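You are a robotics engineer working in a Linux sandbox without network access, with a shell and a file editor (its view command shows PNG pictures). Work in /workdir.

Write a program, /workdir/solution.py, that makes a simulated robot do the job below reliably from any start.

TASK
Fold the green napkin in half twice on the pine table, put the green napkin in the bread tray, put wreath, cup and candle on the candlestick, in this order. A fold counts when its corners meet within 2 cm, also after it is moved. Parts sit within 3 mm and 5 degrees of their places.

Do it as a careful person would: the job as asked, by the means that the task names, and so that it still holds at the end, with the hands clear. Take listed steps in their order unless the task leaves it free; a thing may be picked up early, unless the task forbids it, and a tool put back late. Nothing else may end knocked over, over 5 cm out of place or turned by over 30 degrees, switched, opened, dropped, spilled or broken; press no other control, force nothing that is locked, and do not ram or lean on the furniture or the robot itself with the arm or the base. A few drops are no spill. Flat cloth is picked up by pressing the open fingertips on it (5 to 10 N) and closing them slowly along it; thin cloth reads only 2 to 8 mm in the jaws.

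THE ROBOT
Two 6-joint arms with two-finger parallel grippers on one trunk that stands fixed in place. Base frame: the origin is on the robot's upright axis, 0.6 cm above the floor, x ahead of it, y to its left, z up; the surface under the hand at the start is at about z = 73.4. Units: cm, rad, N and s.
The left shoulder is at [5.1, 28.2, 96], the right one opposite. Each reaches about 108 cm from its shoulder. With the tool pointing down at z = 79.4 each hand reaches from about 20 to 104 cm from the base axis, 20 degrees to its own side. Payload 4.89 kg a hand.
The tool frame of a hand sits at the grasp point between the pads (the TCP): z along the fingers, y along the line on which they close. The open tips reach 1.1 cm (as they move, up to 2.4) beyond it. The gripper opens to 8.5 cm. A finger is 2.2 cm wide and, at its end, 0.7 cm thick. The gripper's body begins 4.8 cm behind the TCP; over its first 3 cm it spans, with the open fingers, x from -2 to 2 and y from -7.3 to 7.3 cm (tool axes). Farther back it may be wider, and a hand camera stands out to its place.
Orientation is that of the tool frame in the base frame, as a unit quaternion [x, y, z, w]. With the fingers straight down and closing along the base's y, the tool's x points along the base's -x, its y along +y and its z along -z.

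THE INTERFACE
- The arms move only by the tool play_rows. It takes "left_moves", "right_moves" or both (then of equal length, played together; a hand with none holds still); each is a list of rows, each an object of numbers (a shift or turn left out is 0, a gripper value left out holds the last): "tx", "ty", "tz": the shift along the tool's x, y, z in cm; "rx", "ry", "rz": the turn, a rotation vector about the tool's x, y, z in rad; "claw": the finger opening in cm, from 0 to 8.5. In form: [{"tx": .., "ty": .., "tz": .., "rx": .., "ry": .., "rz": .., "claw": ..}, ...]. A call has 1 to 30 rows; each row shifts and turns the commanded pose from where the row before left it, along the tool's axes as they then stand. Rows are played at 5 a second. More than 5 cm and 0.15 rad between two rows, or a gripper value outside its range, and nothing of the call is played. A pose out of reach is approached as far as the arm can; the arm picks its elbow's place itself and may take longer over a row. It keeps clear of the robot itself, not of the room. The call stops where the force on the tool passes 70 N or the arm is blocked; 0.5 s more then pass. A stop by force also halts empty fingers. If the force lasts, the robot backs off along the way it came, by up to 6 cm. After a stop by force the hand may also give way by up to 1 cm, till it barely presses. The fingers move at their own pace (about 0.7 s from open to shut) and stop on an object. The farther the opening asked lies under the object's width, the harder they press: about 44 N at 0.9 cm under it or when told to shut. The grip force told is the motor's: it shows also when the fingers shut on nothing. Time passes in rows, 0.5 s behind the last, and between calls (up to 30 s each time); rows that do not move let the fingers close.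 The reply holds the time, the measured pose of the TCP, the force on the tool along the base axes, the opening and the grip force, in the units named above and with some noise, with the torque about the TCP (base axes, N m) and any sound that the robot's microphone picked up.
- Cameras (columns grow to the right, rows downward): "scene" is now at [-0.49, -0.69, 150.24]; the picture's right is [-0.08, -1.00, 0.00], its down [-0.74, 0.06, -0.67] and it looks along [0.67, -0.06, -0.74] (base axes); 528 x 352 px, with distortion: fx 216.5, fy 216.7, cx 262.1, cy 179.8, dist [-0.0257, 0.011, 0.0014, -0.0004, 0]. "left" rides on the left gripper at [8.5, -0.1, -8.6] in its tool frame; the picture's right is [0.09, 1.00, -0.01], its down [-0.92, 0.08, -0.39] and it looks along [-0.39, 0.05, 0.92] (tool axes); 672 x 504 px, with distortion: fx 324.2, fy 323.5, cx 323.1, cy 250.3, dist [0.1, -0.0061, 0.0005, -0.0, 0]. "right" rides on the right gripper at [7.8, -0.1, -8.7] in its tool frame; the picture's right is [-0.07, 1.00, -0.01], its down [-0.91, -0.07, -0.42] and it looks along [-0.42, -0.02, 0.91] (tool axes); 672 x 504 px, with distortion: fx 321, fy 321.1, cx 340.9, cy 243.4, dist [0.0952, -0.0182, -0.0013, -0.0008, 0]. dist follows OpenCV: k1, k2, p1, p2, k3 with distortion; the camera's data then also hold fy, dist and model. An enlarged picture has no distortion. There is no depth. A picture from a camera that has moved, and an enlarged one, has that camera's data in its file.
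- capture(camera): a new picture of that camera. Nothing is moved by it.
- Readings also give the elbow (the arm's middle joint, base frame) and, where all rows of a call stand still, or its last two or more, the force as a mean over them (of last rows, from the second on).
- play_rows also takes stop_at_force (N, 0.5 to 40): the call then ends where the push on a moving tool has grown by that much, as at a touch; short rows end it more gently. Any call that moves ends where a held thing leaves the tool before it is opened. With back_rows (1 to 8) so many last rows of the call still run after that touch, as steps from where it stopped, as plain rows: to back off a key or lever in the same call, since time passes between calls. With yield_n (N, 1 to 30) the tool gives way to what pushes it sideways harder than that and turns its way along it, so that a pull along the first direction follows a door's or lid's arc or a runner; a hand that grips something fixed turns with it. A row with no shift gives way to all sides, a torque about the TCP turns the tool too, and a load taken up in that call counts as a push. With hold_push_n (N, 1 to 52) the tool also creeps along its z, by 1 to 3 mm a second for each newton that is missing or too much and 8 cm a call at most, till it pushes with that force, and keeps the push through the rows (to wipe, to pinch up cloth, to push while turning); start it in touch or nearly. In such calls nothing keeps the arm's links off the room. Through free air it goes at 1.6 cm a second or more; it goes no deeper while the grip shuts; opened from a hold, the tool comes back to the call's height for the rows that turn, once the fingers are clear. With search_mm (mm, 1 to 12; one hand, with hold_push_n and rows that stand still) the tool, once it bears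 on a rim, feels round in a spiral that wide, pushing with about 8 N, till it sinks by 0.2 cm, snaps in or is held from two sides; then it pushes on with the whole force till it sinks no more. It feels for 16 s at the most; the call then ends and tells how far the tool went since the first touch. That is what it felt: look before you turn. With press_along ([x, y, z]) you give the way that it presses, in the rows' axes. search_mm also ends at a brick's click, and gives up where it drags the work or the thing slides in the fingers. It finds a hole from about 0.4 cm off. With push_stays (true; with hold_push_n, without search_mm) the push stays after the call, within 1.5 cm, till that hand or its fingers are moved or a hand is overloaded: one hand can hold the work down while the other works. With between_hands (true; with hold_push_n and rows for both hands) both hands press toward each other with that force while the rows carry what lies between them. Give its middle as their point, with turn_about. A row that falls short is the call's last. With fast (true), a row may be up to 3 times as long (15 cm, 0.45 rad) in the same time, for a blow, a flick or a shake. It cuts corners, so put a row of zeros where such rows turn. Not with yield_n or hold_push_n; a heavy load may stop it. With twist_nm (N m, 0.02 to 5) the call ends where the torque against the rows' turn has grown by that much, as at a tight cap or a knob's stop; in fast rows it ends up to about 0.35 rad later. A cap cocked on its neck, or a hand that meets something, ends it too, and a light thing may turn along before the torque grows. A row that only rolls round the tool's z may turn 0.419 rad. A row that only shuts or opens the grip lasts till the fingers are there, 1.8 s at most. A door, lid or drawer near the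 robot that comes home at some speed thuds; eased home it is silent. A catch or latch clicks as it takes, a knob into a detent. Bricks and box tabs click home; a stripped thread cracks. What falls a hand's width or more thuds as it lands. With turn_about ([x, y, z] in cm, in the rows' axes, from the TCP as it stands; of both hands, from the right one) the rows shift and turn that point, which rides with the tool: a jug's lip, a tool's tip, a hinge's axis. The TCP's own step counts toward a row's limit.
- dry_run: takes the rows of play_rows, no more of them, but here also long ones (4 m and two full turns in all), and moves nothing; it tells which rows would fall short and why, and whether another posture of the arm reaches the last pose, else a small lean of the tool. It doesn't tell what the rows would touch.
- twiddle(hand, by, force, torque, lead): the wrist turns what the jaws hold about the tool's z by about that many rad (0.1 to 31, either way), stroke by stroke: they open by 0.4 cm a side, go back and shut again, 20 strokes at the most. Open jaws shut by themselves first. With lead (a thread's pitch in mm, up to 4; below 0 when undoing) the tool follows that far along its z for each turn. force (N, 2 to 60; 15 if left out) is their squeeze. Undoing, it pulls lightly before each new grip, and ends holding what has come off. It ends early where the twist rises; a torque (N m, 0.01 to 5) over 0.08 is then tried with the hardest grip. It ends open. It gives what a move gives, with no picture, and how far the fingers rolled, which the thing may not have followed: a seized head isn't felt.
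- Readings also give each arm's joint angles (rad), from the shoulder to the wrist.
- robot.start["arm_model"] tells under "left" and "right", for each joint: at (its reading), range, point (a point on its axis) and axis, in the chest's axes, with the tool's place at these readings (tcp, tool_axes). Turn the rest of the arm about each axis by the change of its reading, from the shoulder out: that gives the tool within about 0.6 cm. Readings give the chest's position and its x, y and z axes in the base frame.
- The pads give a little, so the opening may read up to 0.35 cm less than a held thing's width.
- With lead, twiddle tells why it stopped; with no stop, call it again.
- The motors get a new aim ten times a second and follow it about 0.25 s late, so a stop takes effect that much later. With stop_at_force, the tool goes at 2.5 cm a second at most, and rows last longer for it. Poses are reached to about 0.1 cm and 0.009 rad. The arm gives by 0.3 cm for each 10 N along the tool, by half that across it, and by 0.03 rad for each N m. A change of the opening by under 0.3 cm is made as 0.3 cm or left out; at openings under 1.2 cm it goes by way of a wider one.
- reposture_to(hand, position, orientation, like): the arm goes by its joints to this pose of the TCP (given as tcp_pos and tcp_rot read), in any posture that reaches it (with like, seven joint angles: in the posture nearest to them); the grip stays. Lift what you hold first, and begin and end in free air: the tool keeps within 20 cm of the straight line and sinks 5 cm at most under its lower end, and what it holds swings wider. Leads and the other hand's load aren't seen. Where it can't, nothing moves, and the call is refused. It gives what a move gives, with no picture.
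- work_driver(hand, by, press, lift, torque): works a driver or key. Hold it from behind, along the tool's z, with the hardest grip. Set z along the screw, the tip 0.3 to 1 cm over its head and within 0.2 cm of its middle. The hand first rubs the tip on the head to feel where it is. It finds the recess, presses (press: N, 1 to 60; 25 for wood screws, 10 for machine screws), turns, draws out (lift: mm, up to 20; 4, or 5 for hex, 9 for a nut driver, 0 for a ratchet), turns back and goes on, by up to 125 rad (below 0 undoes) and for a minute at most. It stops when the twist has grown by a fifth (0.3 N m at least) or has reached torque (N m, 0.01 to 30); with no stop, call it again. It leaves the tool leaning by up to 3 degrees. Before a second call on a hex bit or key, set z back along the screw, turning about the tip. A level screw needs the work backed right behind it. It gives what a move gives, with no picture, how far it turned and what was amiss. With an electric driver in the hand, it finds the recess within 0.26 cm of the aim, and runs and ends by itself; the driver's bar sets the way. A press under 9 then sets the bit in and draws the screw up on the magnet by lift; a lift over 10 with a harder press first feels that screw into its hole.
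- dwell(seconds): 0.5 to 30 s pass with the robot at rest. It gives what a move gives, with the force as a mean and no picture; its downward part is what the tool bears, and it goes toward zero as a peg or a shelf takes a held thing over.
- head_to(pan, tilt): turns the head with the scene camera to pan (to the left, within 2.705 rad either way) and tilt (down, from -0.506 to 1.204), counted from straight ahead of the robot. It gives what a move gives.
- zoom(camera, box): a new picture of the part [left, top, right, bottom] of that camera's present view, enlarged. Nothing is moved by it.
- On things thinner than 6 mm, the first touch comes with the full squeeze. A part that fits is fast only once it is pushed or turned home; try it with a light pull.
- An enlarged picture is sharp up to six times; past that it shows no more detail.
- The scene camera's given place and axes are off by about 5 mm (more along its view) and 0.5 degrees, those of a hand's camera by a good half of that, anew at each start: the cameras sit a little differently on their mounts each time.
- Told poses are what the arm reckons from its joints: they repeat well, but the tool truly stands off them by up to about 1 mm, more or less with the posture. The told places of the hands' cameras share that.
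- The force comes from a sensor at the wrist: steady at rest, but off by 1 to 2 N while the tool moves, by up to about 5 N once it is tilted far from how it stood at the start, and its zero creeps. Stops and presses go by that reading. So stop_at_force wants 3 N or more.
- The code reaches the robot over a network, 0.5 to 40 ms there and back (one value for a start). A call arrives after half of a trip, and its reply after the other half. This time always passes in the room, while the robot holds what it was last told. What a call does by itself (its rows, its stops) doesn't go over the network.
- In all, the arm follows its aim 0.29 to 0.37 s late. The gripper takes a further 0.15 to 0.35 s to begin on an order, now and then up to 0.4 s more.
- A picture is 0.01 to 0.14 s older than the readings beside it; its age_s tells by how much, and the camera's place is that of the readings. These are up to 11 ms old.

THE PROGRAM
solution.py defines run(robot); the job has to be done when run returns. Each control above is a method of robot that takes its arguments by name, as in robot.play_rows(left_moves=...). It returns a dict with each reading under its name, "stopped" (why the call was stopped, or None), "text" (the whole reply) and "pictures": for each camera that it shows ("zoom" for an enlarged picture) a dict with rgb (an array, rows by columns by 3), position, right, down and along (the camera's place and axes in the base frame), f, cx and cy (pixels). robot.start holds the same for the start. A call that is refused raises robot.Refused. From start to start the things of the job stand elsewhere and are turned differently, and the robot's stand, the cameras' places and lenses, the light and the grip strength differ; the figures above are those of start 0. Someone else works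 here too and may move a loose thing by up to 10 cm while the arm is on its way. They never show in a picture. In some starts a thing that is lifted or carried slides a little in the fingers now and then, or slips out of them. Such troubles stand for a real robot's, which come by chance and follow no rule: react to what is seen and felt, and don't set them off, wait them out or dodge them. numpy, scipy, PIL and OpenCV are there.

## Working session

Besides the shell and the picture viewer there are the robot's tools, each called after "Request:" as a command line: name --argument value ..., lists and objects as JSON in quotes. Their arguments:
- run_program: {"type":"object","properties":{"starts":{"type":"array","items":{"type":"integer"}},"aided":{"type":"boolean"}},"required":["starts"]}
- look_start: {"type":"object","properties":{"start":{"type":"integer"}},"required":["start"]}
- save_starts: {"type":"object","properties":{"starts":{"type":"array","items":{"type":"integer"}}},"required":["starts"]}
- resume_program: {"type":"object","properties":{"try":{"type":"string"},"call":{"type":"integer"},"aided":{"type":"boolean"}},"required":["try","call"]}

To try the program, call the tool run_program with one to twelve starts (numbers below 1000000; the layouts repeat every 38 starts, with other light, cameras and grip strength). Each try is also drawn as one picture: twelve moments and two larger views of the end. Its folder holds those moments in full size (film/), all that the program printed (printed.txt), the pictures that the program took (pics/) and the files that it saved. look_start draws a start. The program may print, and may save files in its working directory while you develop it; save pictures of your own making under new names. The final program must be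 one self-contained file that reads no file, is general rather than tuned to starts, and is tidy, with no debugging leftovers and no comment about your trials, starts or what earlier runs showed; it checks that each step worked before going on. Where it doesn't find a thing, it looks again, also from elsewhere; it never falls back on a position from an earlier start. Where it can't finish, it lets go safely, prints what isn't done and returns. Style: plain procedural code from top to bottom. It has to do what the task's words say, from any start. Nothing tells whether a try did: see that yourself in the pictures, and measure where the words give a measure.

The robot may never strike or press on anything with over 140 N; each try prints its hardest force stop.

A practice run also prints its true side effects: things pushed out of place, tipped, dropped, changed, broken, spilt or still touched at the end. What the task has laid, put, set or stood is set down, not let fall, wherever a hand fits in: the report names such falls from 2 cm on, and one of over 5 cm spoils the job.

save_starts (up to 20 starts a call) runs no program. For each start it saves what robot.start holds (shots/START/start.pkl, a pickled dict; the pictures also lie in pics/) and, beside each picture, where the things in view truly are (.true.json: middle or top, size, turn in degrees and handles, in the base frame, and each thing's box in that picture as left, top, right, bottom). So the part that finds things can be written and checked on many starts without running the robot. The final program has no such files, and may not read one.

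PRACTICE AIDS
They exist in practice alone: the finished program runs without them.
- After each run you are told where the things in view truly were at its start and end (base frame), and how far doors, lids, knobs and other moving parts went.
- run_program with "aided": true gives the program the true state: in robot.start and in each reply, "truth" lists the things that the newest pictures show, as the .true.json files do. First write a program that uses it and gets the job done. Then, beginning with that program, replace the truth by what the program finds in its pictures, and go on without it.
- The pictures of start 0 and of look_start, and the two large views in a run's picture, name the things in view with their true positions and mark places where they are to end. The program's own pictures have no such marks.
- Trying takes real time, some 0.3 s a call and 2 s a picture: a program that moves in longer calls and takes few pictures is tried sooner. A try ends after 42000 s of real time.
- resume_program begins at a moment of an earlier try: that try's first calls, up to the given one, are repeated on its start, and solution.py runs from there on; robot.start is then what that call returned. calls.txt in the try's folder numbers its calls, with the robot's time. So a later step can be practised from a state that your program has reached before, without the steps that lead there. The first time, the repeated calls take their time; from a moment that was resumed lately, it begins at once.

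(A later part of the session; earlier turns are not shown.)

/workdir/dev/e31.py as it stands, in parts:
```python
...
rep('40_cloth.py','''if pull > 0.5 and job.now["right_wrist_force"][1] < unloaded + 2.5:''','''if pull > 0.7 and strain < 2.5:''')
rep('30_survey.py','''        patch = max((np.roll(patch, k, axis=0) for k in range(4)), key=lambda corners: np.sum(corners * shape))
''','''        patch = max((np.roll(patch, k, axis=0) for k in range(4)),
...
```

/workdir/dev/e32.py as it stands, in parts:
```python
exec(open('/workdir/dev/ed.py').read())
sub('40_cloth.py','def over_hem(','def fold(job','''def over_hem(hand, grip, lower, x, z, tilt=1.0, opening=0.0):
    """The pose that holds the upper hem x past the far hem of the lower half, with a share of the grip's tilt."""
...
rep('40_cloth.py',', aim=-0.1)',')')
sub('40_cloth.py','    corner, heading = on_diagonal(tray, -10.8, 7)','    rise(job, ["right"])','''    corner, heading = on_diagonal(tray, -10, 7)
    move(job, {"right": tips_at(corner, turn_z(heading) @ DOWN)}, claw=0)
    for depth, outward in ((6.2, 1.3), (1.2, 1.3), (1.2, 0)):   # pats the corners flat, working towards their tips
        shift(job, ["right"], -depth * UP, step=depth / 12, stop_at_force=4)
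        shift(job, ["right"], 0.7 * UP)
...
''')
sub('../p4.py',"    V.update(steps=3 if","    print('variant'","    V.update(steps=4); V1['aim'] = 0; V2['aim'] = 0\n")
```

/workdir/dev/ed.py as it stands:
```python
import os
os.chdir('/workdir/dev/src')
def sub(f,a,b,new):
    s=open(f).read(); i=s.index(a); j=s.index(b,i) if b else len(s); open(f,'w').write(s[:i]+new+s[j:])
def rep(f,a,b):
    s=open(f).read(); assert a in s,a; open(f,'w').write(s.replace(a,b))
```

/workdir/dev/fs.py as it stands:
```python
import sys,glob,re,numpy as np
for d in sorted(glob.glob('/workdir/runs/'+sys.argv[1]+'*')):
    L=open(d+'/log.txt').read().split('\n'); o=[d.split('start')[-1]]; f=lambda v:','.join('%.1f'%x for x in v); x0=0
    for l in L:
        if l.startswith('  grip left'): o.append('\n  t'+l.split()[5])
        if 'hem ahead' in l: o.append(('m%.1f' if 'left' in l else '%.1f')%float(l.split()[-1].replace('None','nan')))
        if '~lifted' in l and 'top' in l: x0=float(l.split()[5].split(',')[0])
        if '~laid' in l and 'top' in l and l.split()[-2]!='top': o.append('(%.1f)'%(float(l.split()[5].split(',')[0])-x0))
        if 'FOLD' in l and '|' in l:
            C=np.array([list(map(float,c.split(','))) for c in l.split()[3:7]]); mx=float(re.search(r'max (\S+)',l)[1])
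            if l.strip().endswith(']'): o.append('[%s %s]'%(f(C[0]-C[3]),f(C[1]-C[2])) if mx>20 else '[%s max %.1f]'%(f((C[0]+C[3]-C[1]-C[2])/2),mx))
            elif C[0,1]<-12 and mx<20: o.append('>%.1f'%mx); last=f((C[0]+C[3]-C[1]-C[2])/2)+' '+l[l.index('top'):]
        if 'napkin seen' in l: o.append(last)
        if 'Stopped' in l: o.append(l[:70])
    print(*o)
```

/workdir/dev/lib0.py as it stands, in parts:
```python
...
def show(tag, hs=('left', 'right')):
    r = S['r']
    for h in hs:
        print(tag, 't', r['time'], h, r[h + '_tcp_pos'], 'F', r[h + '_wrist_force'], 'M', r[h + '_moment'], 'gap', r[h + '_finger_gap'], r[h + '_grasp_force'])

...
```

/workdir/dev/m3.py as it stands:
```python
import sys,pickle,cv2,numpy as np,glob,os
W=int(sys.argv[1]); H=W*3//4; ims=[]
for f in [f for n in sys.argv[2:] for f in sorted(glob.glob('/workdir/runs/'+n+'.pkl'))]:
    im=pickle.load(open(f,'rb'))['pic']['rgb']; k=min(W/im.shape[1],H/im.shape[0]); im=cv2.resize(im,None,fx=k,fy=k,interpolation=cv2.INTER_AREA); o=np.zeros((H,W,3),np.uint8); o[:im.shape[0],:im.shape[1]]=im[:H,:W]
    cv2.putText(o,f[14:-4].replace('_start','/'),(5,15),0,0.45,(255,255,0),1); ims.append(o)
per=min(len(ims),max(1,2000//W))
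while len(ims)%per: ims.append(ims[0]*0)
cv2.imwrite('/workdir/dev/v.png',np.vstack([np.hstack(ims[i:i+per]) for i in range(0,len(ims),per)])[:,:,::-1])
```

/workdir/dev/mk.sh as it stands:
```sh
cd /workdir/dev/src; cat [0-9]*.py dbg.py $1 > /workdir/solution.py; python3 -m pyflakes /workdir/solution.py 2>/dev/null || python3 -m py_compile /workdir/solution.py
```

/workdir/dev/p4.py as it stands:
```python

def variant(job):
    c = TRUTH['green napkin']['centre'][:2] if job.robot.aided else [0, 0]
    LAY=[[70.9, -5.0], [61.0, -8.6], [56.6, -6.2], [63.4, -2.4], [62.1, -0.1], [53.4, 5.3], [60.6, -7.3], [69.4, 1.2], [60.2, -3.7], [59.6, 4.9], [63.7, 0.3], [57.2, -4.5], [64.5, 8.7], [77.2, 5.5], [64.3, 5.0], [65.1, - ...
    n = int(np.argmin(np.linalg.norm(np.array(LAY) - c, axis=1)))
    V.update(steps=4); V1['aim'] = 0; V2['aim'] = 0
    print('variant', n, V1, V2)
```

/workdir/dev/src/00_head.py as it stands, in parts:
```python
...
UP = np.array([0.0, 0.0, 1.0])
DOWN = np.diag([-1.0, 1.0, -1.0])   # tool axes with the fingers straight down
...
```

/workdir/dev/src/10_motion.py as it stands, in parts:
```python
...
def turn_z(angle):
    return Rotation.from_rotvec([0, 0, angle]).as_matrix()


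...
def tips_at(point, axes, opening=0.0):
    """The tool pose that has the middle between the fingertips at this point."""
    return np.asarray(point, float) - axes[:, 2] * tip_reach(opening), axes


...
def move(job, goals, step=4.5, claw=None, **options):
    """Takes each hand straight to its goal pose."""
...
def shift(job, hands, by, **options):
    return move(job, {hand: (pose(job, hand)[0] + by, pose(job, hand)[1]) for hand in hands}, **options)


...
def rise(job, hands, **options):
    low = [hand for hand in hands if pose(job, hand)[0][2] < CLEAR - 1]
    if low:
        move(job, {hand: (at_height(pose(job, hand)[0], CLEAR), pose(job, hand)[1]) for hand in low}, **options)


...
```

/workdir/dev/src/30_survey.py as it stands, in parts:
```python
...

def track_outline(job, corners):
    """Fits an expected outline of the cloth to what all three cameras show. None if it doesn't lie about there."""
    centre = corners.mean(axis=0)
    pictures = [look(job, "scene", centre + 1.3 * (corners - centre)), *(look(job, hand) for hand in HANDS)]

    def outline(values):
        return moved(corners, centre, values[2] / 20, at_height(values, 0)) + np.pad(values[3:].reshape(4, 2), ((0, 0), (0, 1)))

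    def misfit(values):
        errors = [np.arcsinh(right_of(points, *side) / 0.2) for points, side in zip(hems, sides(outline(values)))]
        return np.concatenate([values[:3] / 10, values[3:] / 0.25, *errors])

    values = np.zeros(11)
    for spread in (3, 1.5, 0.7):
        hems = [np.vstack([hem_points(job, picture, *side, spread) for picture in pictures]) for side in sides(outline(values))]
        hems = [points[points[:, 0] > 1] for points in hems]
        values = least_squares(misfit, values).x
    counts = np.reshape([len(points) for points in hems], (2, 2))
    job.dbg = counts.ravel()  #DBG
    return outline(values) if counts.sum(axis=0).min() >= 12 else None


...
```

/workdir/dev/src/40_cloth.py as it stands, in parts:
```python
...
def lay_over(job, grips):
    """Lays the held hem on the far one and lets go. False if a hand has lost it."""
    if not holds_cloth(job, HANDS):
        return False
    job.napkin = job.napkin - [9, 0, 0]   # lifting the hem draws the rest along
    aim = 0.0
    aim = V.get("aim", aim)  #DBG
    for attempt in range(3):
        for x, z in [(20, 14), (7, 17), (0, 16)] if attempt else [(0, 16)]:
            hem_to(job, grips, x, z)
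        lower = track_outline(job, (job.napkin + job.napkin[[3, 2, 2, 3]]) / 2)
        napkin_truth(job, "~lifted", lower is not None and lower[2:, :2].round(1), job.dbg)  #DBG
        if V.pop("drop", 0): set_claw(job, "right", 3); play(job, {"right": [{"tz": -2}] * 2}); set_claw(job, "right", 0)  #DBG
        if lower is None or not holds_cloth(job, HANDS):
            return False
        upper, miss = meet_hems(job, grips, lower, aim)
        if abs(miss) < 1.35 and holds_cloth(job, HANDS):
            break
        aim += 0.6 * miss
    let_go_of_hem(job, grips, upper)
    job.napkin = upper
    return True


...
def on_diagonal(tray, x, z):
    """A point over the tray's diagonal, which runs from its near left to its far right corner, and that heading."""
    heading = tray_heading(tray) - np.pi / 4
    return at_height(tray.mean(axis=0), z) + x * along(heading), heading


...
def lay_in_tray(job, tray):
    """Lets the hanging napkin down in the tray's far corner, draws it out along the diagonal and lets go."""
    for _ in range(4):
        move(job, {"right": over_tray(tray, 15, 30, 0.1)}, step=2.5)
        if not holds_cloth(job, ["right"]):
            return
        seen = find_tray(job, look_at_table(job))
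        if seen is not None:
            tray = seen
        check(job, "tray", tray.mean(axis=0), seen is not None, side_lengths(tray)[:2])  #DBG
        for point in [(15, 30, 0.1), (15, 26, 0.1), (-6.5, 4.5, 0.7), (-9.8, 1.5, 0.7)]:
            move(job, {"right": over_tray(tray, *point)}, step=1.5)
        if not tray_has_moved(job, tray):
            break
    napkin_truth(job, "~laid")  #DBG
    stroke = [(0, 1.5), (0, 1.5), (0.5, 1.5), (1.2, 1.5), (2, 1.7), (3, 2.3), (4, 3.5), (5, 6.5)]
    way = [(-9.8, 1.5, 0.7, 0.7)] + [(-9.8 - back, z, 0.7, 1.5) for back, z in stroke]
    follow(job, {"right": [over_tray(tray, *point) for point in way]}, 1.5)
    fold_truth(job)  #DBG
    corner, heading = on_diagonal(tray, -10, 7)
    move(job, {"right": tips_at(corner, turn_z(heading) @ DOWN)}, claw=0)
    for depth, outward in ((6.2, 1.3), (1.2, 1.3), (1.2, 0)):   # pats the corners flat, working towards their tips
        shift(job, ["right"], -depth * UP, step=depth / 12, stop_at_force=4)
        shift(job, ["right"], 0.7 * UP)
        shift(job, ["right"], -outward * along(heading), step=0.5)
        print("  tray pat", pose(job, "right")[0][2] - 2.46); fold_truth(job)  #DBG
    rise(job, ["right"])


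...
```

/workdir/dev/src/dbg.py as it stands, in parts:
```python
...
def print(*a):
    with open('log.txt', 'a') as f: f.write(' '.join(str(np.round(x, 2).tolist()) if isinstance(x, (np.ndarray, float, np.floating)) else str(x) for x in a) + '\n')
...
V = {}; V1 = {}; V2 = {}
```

View /workdir/dev/v.png

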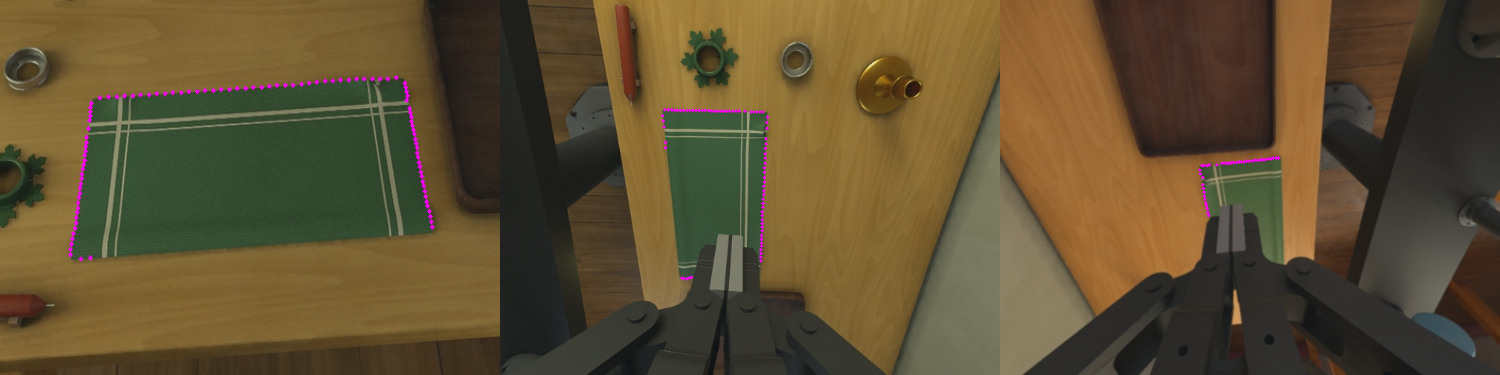

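```bash
cd /workdir/dev; cat > e33.py <<'EOF'
exec(open('/workdir/dev/ed.py').read())
rep('30_survey.py','''def track_outline(job, corners):
    """Fits an expected outline of the cloth to what all three cameras show. None if it doesn't lie about there."""''','''def track_outline(job, corners, from_x=1.0):
    """Fits an expected outline of the cloth to the hems that all three cameras show. None if it doesn't lie about there."""''')
rep('30_survey.py','points[points[:, 0] > 1]','points[points[:, 0] > from_x]')
rep('40_cloth.py','job.napkin[[3, 2, 2, 3]]) / 2)','job.napkin[[3, 2, 2, 3]]) / 2, from_x=14)')
sub('40_cloth.py','    corner, heading = on_diagonal(tray, -10, 7)','    rise(job, ["right"])','''    corner, heading = on_diagonal(tray, -10.8, 7)
    move(job, {"right": tips_at(corner, turn_z(heading) @ DOWN)})
    shift(job, ["right"], -5.8 * UP, step=0.5, stop_at_force=4)   # bends the corners down without pinching them
''')
sub('../p4.py',"    V.update(steps=4)","    print('variant'","")
EOF
python3 e33.py; sh mk.sh ../p4.py; grep -h "tray pat" ../runs/043_*/log.txt | tr -d '\n' | sed 's/  tray pat//g'
```

```text
 1.55 1.44 1.42 1.47 3.97 3.46 1.51 1.44 1.23 1.48 1.42 1.37 1.43 1.52 1.61 1.46 1.59 1.41 1.51 1.49 1.45
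```

Request:
run_program --starts '[68,74,75,77,78,82,85,88,128,96]' --aided true

```text
start 68: the program ran to its end; ended at 294 s after 322 calls; force stops 0; side effects: none; picture: runs/044_start68/film.png
truly, at the start (base frame, cm): green napkin middle [50.6, 8.1, 73.9], its own corners [[29.1, 26.5, 73.9], [32.3, -13.4, 73.9], [72.1, -10.2, 73.9], [69.0, 29.6, 73.9]], 100% lying open; pine table top [68.4, -43.0, 73.9], turned -176.0 degrees; bread tray top [58.3, -30.7, 74.5], turned -87.0 degrees; brass candlestick middle [77.5, 34.4, 78.7], turned 13.0 degrees; leaf wreath middle [45.8, 35.9, 74.7], turned 101.0 degrees; drip cup middle [60.9, 37.2, 74.7], turned -60.0 degrees; red candle middle [32.0, 34.7, 75.3], turned 91.0 degrees; candle rest middle [32.0, 35.1, 74.4], turned -89.0 degrees; bread tray middle [58.3, -30.7, 75.2], turned -87.0 degrees
truly, at the end (base frame, cm): green napkin middle [57.3, -30.3, 75.0], its own corners [[48.2, -22.2, 75.8], [48.5, -22.3, 75.2], [47.9, -22.6, 74.6], [48.4, -23.0, 75.7]], 24% lying open; pine table top [68.4, -43.0, 73.9], turned -176.0 degrees; bread tray top [58.3, -30.7, 74.5], turned -87.0 degrees; brass candlestick middle [77.5, 34.4, 78.7], turned 13.0 degrees; leaf wreath middle [77.7, 34.4, 75.6], turned 101.0 degrees; drip cup middle [77.6, 34.5, 81.8], turned -61.0 degrees; red candle middle [77.5, 34.4, 88.2], turned -51.0 degrees
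truly, parts that move: door lever turns from 0 (shut) to 40 (open) degrees: -0 at the start, -0 to -0 on the way, -0 at the end

start 74: the program ran to its end; ended at 365 s after 367 calls; force stops 0; side effects: none; picture: runs/044_start74/film.png
truly, at the start (base frame, cm): green napkin middle [69.2, 2.9, 74.3], its own corners [[50.1, 23.7, 74.3], [48.4, -16.3, 74.3], [88.3, -18.0, 74.3], [90.0, 22.0, 74.3]], 100% lying open; pine table top [76.6, -46.8, 74.2], turned 177.0 degrees; bread tray top [76.2, -32.4, 74.8], turned -92.0 degrees; brass candlestick middle [81.9, 39.5, 79.1], turned -111.0 degrees; leaf wreath middle [67.9, 39.0, 75.0], turned 23.0 degrees; drip cup middle [68.5, 29.6, 75.0], turned -82.0 degrees; red candle middle [54.9, 37.0, 75.6], turned -83.0 degrees; candle rest middle [54.8, 36.9, 74.8], turned -44.0 degrees; bread tray middle [76.2, -32.4, 75.5], turned -92.0 degrees
truly, at the end (base frame, cm): green napkin middle [75.5, -32.6, 75.4], its own corners [[68.5, -23.3, 75.8], [67.9, -23.6, 75.8], [67.5, -23.2, 75.1], [67.9, -23.3, 76.2]], 25% lying open; pine table top [76.6, -46.8, 74.2], turned 177.0 degrees; bread tray top [76.2, -32.4, 74.8], turned -92.0 degrees; brass candlestick middle [80.7, 32.7, 79.1], turned -111.0 degrees; leaf wreath middle [80.7, 32.6, 76.0], turned 22.0 degrees; drip cup middle [80.8, 32.6, 82.3], turned -81.0 degrees; red candle middle [80.6, 32.6, 88.8], turned -52.0 degrees

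start 75: the program ran to its end; ended at 313 s after 316 calls; force stops 0; side effects: none; picture: runs/044_start75/film.png
truly, at the start (base frame, cm): green napkin middle [63.1, -9.3, 74.4], its own corners [[44.0, 11.5, 74.4], [42.2, -28.4, 74.4], [82.2, -30.2, 74.4], [84.0, 9.7, 74.4]], 100% lying open; pine table top [64.2, -60.6, 74.4], turned 179.0 degrees; bread tray top [52.5, -44.7, 75.0], turned -92.0 degrees; brass candlestick middle [88.1, 16.0, 79.2], turned -121.0 degrees; leaf wreath middle [51.5, 23.4, 75.2], turned -16.0 degrees; drip cup middle [71.6, 17.8, 75.2], turned 165.0 degrees; red candle middle [38.2, 23.4, 75.7], turned -111.0 degrees; bread tray middle [52.5, -44.7, 75.7], turned -92.0 degrees; candle rest middle [38.2, 23.4, 74.9], turned -160.0 degrees; door lever middle [104.6, 50.1, 102.4], turned to -0.0 degrees (shut 0.0, open 40.0)
truly, at the end (base frame, cm): green napkin middle [51.6, -44.3, 75.6], its own corners [[43.8, -35.4, 75.7], [43.6, -35.5, 75.7], [43.1, -35.2, 75.6], [43.3, -35.4, 75.8]], 25% lying open; pine table top [64.2, -60.6, 74.4], turned 179.0 degrees; bread tray top [52.5, -44.7, 75.0], turned -92.0 degrees; brass candlestick middle [88.1, 16.0, 79.2], turned -121.0 degrees; leaf wreath middle [88.0, 15.9, 76.1], turned -16.0 degrees; drip cup middle [88.1, 15.9, 82.3], turned 166.0 degrees; red candle middle [88.1, 16.1, 88.8], turned -53.0 degrees
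truly, parts that move: door lever turns from 0 (shut) to 40 (open) degrees: -0 at the start, -0 to -0 on the way, -0 at the end

start 77: the program ran to its end; ended at 369 s after 364 calls; force stops 0; side effects: none; picture: runs/044_start77/film.png
truly, at the start (base frame, cm): green napkin middle [61.0, -8.6, 73.7], its own corners [[42.1, 12.4, 73.7], [39.9, -27.5, 73.7], [79.9, -29.7, 73.7], [82.1, 10.2, 73.7]], 100% lying open; pine table top [70.7, -58.0, 73.7], turned -179.0 degrees; bread tray top [61.1, -45.1, 74.3], turned -93.0 degrees; brass candlestick middle [86.4, 24.8, 78.4], turned 29.0 degrees; leaf wreath middle [55.1, 27.6, 74.5], turned 87.0 degrees; drip cup middle [59.6, 18.5, 74.5], turned -94.0 degrees; red candle middle [43.2, 25.6, 75.0], turned -42.0 degrees; candle rest middle [42.6, 25.4, 74.2], turned -63.0 degrees; bread tray middle [61.1, -45.1, 74.9], turned -93.0 degrees
truly, at the end (base frame, cm): green napkin middle [59.8, -44.5, 74.8], its own corners [[52.7, -35.3, 75.6], [51.8, -35.4, 74.6], [51.7, -34.9, 74.7], [52.3, -35.2, 75.6]], 25% lying open; pine table top [70.7, -58.0, 73.7], turned -179.0 degrees; bread tray top [61.1, -45.1, 74.3], turned -93.0 degrees; brass candlestick middle [86.4, 24.3, 78.4], turned 34.0 degrees; leaf wreath middle [86.4, 24.4, 75.4], turned 90.0 degrees; drip cup middle [86.2, 24.2, 81.5], turned -87.0 degrees; red candle middle [86.3, 24.3, 87.7], turned -44.0 degrees
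truly, parts that move: door lever turns from 0 (shut) to 40 (open) degrees: -0 at the start, -0 to -0 on the way, -0 at the end

start 78: the program ran to its end; ended at 298 s after 322 calls; force stops 0; side effects: none; picture: runs/044_start78/film.png
truly, at the start (base frame, cm): green napkin middle [56.6, -6.2, 74.6], its own corners [[37.3, 14.5, 74.6], [35.9, -25.5, 74.6], [75.9, -26.9, 74.6], [77.3, 13.1, 74.6]], 100% lying open; pine table top [68.8, -56.2, 74.6], turned 180.0 degrees; bread tray top [60.9, -41.1, 75.2], turned -98.0 degrees; brass candlestick middle [78.9, 25.1, 79.4], turned 0.0 degrees; leaf wreath middle [50.8, 29.5, 75.3], turned 59.0 degrees; drip cup middle [65.1, 21.8, 75.3], turned -69.0 degrees; red candle middle [40.9, 24.0, 76.0], turned 95.0 degrees; bread tray middle [60.9, -41.1, 75.9], turned -98.0 degrees; door lever middle [106.4, 55.4, 102.6], turned to -0.0 degrees (shut 0.0, open 40.0); candle rest middle [40.9, 24.4, 75.1], turned -85.0 degrees
truly, at the end (base frame, cm): green napkin middle [59.2, -39.4, 75.8], its own corners [[53.7, -29.4, 77.0], [53.4, -29.2, 76.3], [52.9, -28.9, 76.5], [51.8, -29.8, 77.4]], 25% lying open; pine table top [68.8, -56.2, 74.6], turned 180.0 degrees; bread tray top [60.9, -41.1, 75.2], turned -98.0 degrees; brass candlestick middle [78.9, 25.1, 79.4], turned 0.0 degrees; leaf wreath middle [78.8, 25.0, 76.3], turned 59.0 degrees; drip cup middle [79.0, 25.2, 82.5], turned -69.0 degrees; red candle middle [78.9, 25.2, 88.8], turned -50.0 degrees
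truly, parts that move: door lever turns from 0 (shut) to 40 (open) degrees: -0 at the start, -0 to -0 on the way, -0 at the end

start 82: the program ran to its end; ended at 444 s after 390 calls; force stops 0; side effects: none; picture: runs/044_start82/film.png
truly, at the start (base frame, cm): green napkin middle [60.6, -7.3, 73.0], its own corners [[38.7, 10.6, 73.0], [42.6, -29.2, 73.0], [82.4, -25.3, 73.0], [78.5, 14.6, 73.0]], 100% lying open; pine table top [75.7, -55.2, 73.0], turned -176.0 degrees; bread tray top [57.3, -42.1, 73.6], turned -84.0 degrees; brass candlestick middle [73.0, 27.8, 78.0], turned -36.0 degrees; leaf wreath middle [53.9, 27.6, 73.8], turned -117.0 degrees; drip cup middle [52.2, 18.4, 73.8], turned 0.0 degrees; red candle middle [43.9, 23.0, 74.5], turned 23.0 degrees; candle rest middle [43.6, 23.8, 73.6], turned -67.0 degrees; bread tray middle [57.3, -42.1, 74.2], turned -84.0 degrees
truly, at the end (base frame, cm): green napkin middle [56.1, -42.9, 74.3], its own corners [[48.0, -35.4, 74.9], [47.3, -35.6, 74.5], [47.0, -34.9, 74.1], [47.2, -35.6, 75.1]], 24% lying open; pine table top [75.7, -55.2, 73.0], turned -176.0 degrees; bread tray top [57.6, -43.9, 73.6], turned -85.0 degrees; brass candlestick middle [82.3, 28.2, 78.0], turned -36.0 degrees; leaf wreath middle [82.4, 28.2, 74.8], turned -117.0 degrees; drip cup middle [82.3, 28.3, 81.2], turned 0.0 degrees; red candle middle [82.3, 28.2, 87.8], turned -47.0 degrees
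truly, parts that move: door lever turns from 0 (shut) to 40 (open) degrees: -0 at the start, -0 to -0 on the way, -0 at the end

start 85: the program ran to its end; ended at 298 s after 322 calls; force stops 0; side effects: none; picture: runs/044_start85/film.png
truly, at the start (base frame, cm): green napkin middle [59.6, 4.9, 74.7], its own corners [[39.3, 24.5, 74.7], [40.0, -15.4, 74.7], [80.0, -14.7, 74.7], [79.3, 25.3, 74.7]], 100% lying open; pine table top [67.2, -43.9, 74.7], turned -179.0 degrees; bread tray top [50.0, -32.1, 75.3], turned -93.0 degrees; brass candlestick middle [76.0, 36.7, 79.6], turned -103.0 degrees; leaf wreath middle [57.9, 42.6, 75.5], turned -82.0 degrees; drip cup middle [57.1, 32.0, 75.5], turned 77.0 degrees; red candle middle [43.5, 38.2, 76.1], turned -163.0 degrees; bread tray middle [50.0, -32.1, 75.9], turned -93.0 degrees; candle rest middle [43.3, 38.6, 75.2], turned -73.0 degrees
truly, at the end (base frame, cm): green napkin middle [49.7, -31.6, 75.8], its own corners [[42.7, -22.5, 75.8], [42.3, -22.1, 75.7], [41.8, -21.8, 75.8], [41.8, -22.2, 75.9]], 25% lying open; pine table top [67.2, -43.9, 74.7], turned -179.0 degrees; bread tray top [50.0, -32.1, 75.3], turned -93.0 degrees; brass candlestick middle [76.0, 36.7, 79.6], turned -103.0 degrees; leaf wreath middle [75.9, 36.7, 76.5], turned -82.0 degrees; drip cup middle [76.0, 36.7, 82.7], turned 77.0 degrees; red candle middle [75.9, 36.7, 89.2], turned -52.0 degrees; bread tray middle [50.0, -32.1, 75.9], turned -93.0 degrees
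truly, parts that move: door lever turns from 0 (shut) to 40 (open) degrees: -0 at the start, -0 to -0 on the way, -0 at the end

start 88: the program ran to its end; ended at 409 s after 398 calls; force stops 0; side effects: none; picture: runs/044_start88/film.png
truly, at the start (base frame, cm): green napkin middle [64.5, 8.7, 74.3], its own corners [[45.0, 29.2, 74.3], [44.1, -10.8, 74.3], [84.1, -11.8, 74.3], [85.0, 28.2, 74.3]], 100% lying open; pine table top [74.9, -43.9, 74.3], turned 179.0 degrees; bread tray top [68.5, -30.4, 74.9], turned -90.0 degrees; brass candlestick middle [88.9, 40.5, 79.0], turned 21.0 degrees; leaf wreath middle [61.1, 34.8, 75.0], turned 1.0 degrees; drip cup middle [74.9, 42.2, 75.0], turned 166.0 degrees; red candle middle [51.1, 36.0, 75.6], turned -171.0 degrees; candle rest middle [51.0, 36.3, 74.8], turned -80.0 degrees; bread tray middle [68.5, -30.4, 75.6], turned -90.0 degrees
truly, at the end (base frame, cm): green napkin middle [67.8, -30.7, 75.5], its own corners [[59.5, -22.5, 76.2], [59.3, -22.0, 75.2], [59.1, -21.7, 75.2], [59.1, -22.5, 76.2]], 24% lying open; pine table top [74.9, -43.9, 74.3], turned 179.0 degrees; bread tray top [68.5, -30.4, 74.9], turned -90.0 degrees; brass candlestick middle [88.9, 40.5, 79.0], turned 21.0 degrees; leaf wreath middle [88.9, 40.5, 76.0], turned -1.0 degrees; drip cup middle [88.8, 40.5, 82.0], turned 164.0 degrees; red candle middle [88.8, 40.6, 88.2], turned -57.0 degrees
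truly, parts that move: door lever turns from 0 (shut) to 40 (open) degrees: -0 at the start, -0 to -0 on the way, -0 at the end

start 128: the program ran to its end; ended at 434 s after 357 calls; force stops 0; side effects: none; picture: runs/044_start128/film.png
truly, at the start (base frame, cm): green napkin middle [64.3, 5.0, 73.3], its own corners [[43.7, 24.3, 73.3], [45.0, -15.6, 73.3], [84.9, -14.4, 73.3], [83.6, 25.6, 73.3]], 100% lying open; pine table top [74.3, -44.5, 73.3], turned 179.0 degrees; bread tray top [69.8, -31.5, 73.8], turned -99.0 degrees; brass candlestick middle [89.1, 32.9, 77.9], turned -72.0 degrees; leaf wreath middle [59.5, 36.1, 74.0], turned -85.0 degrees; drip cup middle [74.2, 30.2, 74.0], turned -152.0 degrees; red candle middle [47.0, 39.5, 74.6], turned 87.0 degrees; candle rest middle [47.0, 39.8, 73.8], turned -93.0 degrees; bread tray middle [69.8, -31.5, 74.4], turned -99.0 degrees
truly, at the end (base frame, cm): green napkin middle [68.5, -33.1, 74.4], its own corners [[62.6, -22.5, 74.6], [61.6, -23.7, 74.2], [62.1, -23.3, 73.9], [61.9, -23.9, 74.6]], 23% lying open; pine table top [74.3, -44.5, 73.3], turned 179.0 degrees; bread tray top [69.9, -33.8, 73.8], turned -99.0 degrees; brass candlestick middle [89.3, 33.3, 77.9], turned -68.0 degrees; leaf wreath middle [89.5, 33.4, 74.9], turned -83.0 degrees; drip cup middle [89.4, 33.3, 80.9], turned -158.0 degrees; red candle middle [89.3, 33.3, 87.1], turned -49.0 degrees
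truly, parts that move: door lever turns from 0 (shut) to 40 (open) degrees: -0 at the start, -0 to -0 on the way, -0 at the end

start 96: the program ran to its end; ended at 309 s after 320 calls; force stops 0; side effects: none; picture: runs/044_start96/film.png
truly, at the start (base frame, cm): green napkin middle [58.7, 8.0, 74.1], its own corners [[38.6, 28.0, 74.1], [38.7, -12.0, 74.1], [78.7, -11.9, 74.1], [78.6, 28.1, 74.1]], 100% lying open; pine table top [68.1, -42.3, 74.1], turned -178.0 degrees; bread tray top [49.5, -30.5, 74.7], turned -92.0 degrees; brass candlestick middle [83.6, 38.7, 79.0], turned -178.0 degrees; leaf wreath middle [48.1, 45.8, 74.9], turned 19.0 degrees; drip cup middle [65.1, 32.8, 74.9], turned 147.0 degrees; red candle middle [38.6, 41.5, 75.5], turned 92.0 degrees; candle rest middle [38.6, 41.9, 74.6], turned -88.0 degrees; bread tray middle [49.5, -30.5, 75.4], turned -92.0 degrees
truly, at the end (base frame, cm): green napkin middle [48.7, -30.0, 75.3], its own corners [[40.9, -21.1, 75.8], [40.7, -21.3, 75.7], [40.2, -21.3, 75.6], [40.3, -21.5, 75.8]], 25% lying open; pine table top [68.1, -42.3, 74.1], turned -178.0 degrees; bread tray top [49.5, -30.5, 74.7], turned -92.0 degrees; brass candlestick middle [83.6, 38.7, 79.0], turned -178.0 degrees; leaf wreath middle [83.6, 38.6, 75.9], turned 20.0 degrees; drip cup middle [83.7, 38.7, 82.2], turned 147.0 degrees; red candle middle [83.6, 38.7, 88.8], turned -50.0 degrees; bread tray middle [49.5, -30.5, 75.4], turned -92.0 degrees
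truly, parts that move: door lever turns from 0 (shut) to 40 (open) degrees: -0 at the start, -0 to -0 on the way, -0 at the end
```

```bash
cd /workdir/dev; python3 fs.py 044
```

```text
128 
  t-0.7 m1.0 1.2 (1.7) m0.7 0.7 (2.3) m0.0 0.1 (2.4) [0.1,0.0,0.0 0.5,1.0,0.0] 
  t-0.7 m-0.5 0.4 (-0.1) [0.9,-0.5,0.1 max 1.8] >1.6 >1.6 0.4,0.4,0.5 top 4.3
68 
  t-0.7 m-0.3 -0.1 (0.4) [0.0,-0.3,0.1 -0.2,0.4,0.1] 
  t-0.7 m-0.3 -0.3 (0.1) [0.2,-0.2,0.1 max 0.5] >1.3 >1.3 0.1,-0.1,0.9 top 3.7
74 
  t-0.5 m-0.4 -0.1 (0.1) [-0.2,-0.5,0.0 -0.2,0.6,0.0] 
  t-0.5 m-0.8 0.9 (-0.6) [0.4,-0.7,0.1 max 1.1] >1.2 >1.2 0.5,0.1,0.5 top 4.8
75 
  t-0.7 m0.3 -0.3 (0.0) [-0.3,-0.5,0.0 -0.4,0.5,0.0] 
  t-0.7 m-0.6 0.1 (-0.3) [0.2,-0.4,0.1 max 0.8] >1.0 >0.7 0.2,-0.0,0.1 top 5.1
77 
  t-0.7 m0.2 -0.4 (0.0) [-0.3,-0.4,0.1 0.1,0.7,0.1] 
  t-0.7 m-0.3 0.6 (-0.1) [0.2,-0.6,0.1 max 0.9] >1.4 >1.4 0.8,-0.1,0.9 top 4.4
78 
  t-0.6 m-0.1 -0.3 (0.3) [-0.5,-0.5,0.5 -0.4,0.8,0.0] 
  t-0.7 m-0.3 0.5 (-0.1) [-0.2,-0.5,0.5 max 1.1] >1.4 >2.0 -0.4,-0.6,0.8 top 5.1
82 
  t-0.7 m0.4 -0.5 (0.0) [-0.6,-0.6,0.1 -0.4,0.7,0.1] 
  t-0.7 m-0.6 -0.2 (-0.2) [-0.3,-0.6,0.6 max 1.5] >1.5 >1.4 0.5,-0.3,0.7 top 4.9
85 
  t-0.7 m-0.3 0.1 (0.4) [-0.9,-0.7,0.4 -0.6,0.7,0.1] 
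  t-0.7 m0.4 0.5 (0.6) m0.3 0.4 (0.9) m0.3 0.4 (1.3) m0.2 0.3 (1.5) [-0.2,-0.5,0.1 max 1.3] >1.4 >1.1 0.2,-0.4,0.1 top 5.6
88 
  t-0.7 m-0.1 -0.1 (0.2) [-0.2,-0.5,0.0 -0.3,0.5,0.0] 
  t-0.6 m-0.3 0.1 (-0.1) [-0.5,-0.3,0.3 max 1.0] >1.1 >1.3 0.1,-0.7,1.0 top 4.6
96 
  t-0.7 m-0.5 -0.2 (0.1) [-0.3,-0.5,0.0 -0.3,0.6,0.0] 
  t-0.7 m-0.4 0.1 (-0.3) [0.1,-0.3,0.2 max 0.8] >0.9 >0.8 0.1,0.0,0.2 top 5.5
```

```bash
cd /workdir/dev; for s in 77 88; do echo == $s; grep -A70 "napkin seen off" ../runs/044_start$s/log.txt | grep -vE "leaves|candle off|socket" | cut -c3-90 | tr '\n' ';' | sed 's/ seen off//g; s/bottom.s//g'; echo; done; python3 m3.py 480 $(for s in 85 96 75 78; do ls ../runs/044_start$s/*put_in_tray* | tail -1 | sed 's/..\/runs\///; s/.pkl//'; done)
```

```text
== 77
t 199.2 napkin [1.29, -0.62];t 203.0 candlestick [-0.02, -0.08] 4.74 0.58 0.6;t 210.9 wreath [-0.06, -0.06] 2.02 0.81 0.6;grip 5.03 42.2;t 222.9 wreath [-0.07, -0.04] 0.88;t 224.8 wreath [-0.07, -0.04] 0.85;t 226.7 wreath [-0.06, -0.02] 0.75;above seat -0.05;t 241.6 candlestick [0.01, -0.07] 4.74 0.35 0.6;offset [-0.03, 0.12, 0.0];t 241.6 RESULT wreath [0.0, 0.1]  0.11 tilt 0 s 9.4;t 249.3 cup [-0.1, -0.03] 2.63 0.82 0.6;grip 5.23 40.6;t 257.9 ENDED stopped in row 7 (left hand): the held thing left the tool; the commanded ;cup rim None 0.3;t 269.8 RESULT cup [-27.01, -5.71]  0.0 tilt 0 s 9.4;t 273.3 candlestick [-0.03, -0.07] 4.79 0.36 0.6;cup rim None 0.3;t 277.8 RESULT cup [-27.01, -5.71]  0.0 tilt 0 s 9.4;t 282.7 cup [-0.08, -0.08] 2.63 0.82 0.6;grip 5.23 40.6;t 294.3 cup [-0.05, -0.01] 0.84;t 296.0 cup [-0.07, -0.05] 0.82;t 297.7 cup [-0.06, -0.02] 0.83;above seat 2.4;above seat -0.08;cup rim [-0.17, -0.6, 0.0] 0.54;t 328.8 RESULT cup [-0.1, -0.1]  0.74 tilt 0 s 9.4;t 335.7 candle [-0.01, -0.06] 1.17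 0.67;grip 1.99 43.3 [0.06, 0.02, -0.01];t 351.4 RESULT candle [0.21, 0.3]  1.27 tilt 2 s 9.4;t 353.3 RESULT candle [0.1, -0.0]  1.25 tilt 1 s 9.4;depth 0.79;t 361.7 ENDED stopped in row 4 (left hand): it sank and bears again, or is held from two;t 361.7 RESULT candle [-0.1, 0.0]  0.74 tilt 1 s 9.4;depth 2.34;t 361.7 RESULT candle [-0.1, 0.0]  0.74 tilt 1 s 9.4;t 366.4 RESULT candle [-0.1, 0.0]  0.74 tilt 1 s 9.4;
== 88
t 195.7 napkin [0.69, 0.31];t 199.5 candlestick [-0.01, 0.11] 4.74 0.8 0.6;t 207.2 wreath [0.05, 0.08] 2.02 0.86 0.6;grip 5.09 34.9;t 215.9 ENDED stopped in row 7 (left hand): the held thing left the tool; the commanded ;t 228.1 candlestick [-0.0, 0.1] 4.74 0.85 0.6;t 234.8 wreath [0.05, 0.03] 2.02 0.87 0.6;grip 5.04 34.8;t 246.7 wreath [-0.04, 0.11] 0.9;t 248.6 wreath [-0.02, 0.1] 0.89;above seat -0.03;t 262.9 candlestick [-0.02, 0.1] 4.74 0.57 0.6;offset [0.0, -0.03, 0.0];t 262.9 RESULT wreath [0.0, 0.0]  0.1 tilt 0 s 9.4;t 270.7 cup [-0.02, 0.13] 2.63 0.79 0.6;grip 5.25 34.2;t 279.2 ENDED stopped in row 5 (left hand): the held thing left the tool; the commanded ;cup rim None 0.3;t 292.2 RESULT cup [-13.93, 1.31]  0.0 tilt 0 s 9.4;t 295.6 candlestick [0.01, 0.13] 4.74 0.55 0.6;cup rim None 0.3;t 300.4 RESULT cup [-13.93, 1.31]  0.0 tilt 0 s 9.4;t 305.9 cup [0.05, 0.05] 2.63 0.79 0.6;grip 5.25 33.3;t 314.6 ENDED stopped in row 7 (left hand): the held thing left the tool; the commanded ;cup rim None 0.3;t 327.3 RESULT cup [-13.83, 1.21]  0.0 tilt 0 s 9.4;t 330.6 candlestick [0.01, 0.09] 4.74 0.57 0.6;cup rim None 0.3;t 335.4 RESULT cup [-13.83, 1.21]  0.0 tilt 0 s 9.4;t 340.5 cup [-0.03, 0.05] 2.63 0.8 0.6;grip 5.25 33.4;t 351.2 cup [0.05, 0.12] 0.82;t 353.1 cup [0.04, 0.04] 0.83;t 354.7 cup [0.03, 0.04] 0.81;above seat 0.01;cup rim [0.14, -0.08, 0.0] 0.65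;t 367.5 RESULT cup [-0.1, -0.0]  0.73 tilt 0 s 9.4;t 374.3 candle [0.03, 0.09] 1.76 0.67;grip 2.0 35.2 [0.01, 0.01, 0.05];t 390.4 RESULT candle [0.1, -0.1]  1.29 tilt 0 s 9.4;t 392.4 RESULT candle [0.0, 0.0]  1.23 tilt 1 s 9.4;depth 2.22;t 399.7 RESULT candle [-0.1, 0.1]  0.73 tilt 0 s 9.4;depth 2.27;t 399.7 RESULT candle [-0.1, 0.1]  0.73 tilt 0 s 9.4;t 405.5 RESULT candle [-0.1, 0.1]  0.73 tilt 0 s 9.4;
```

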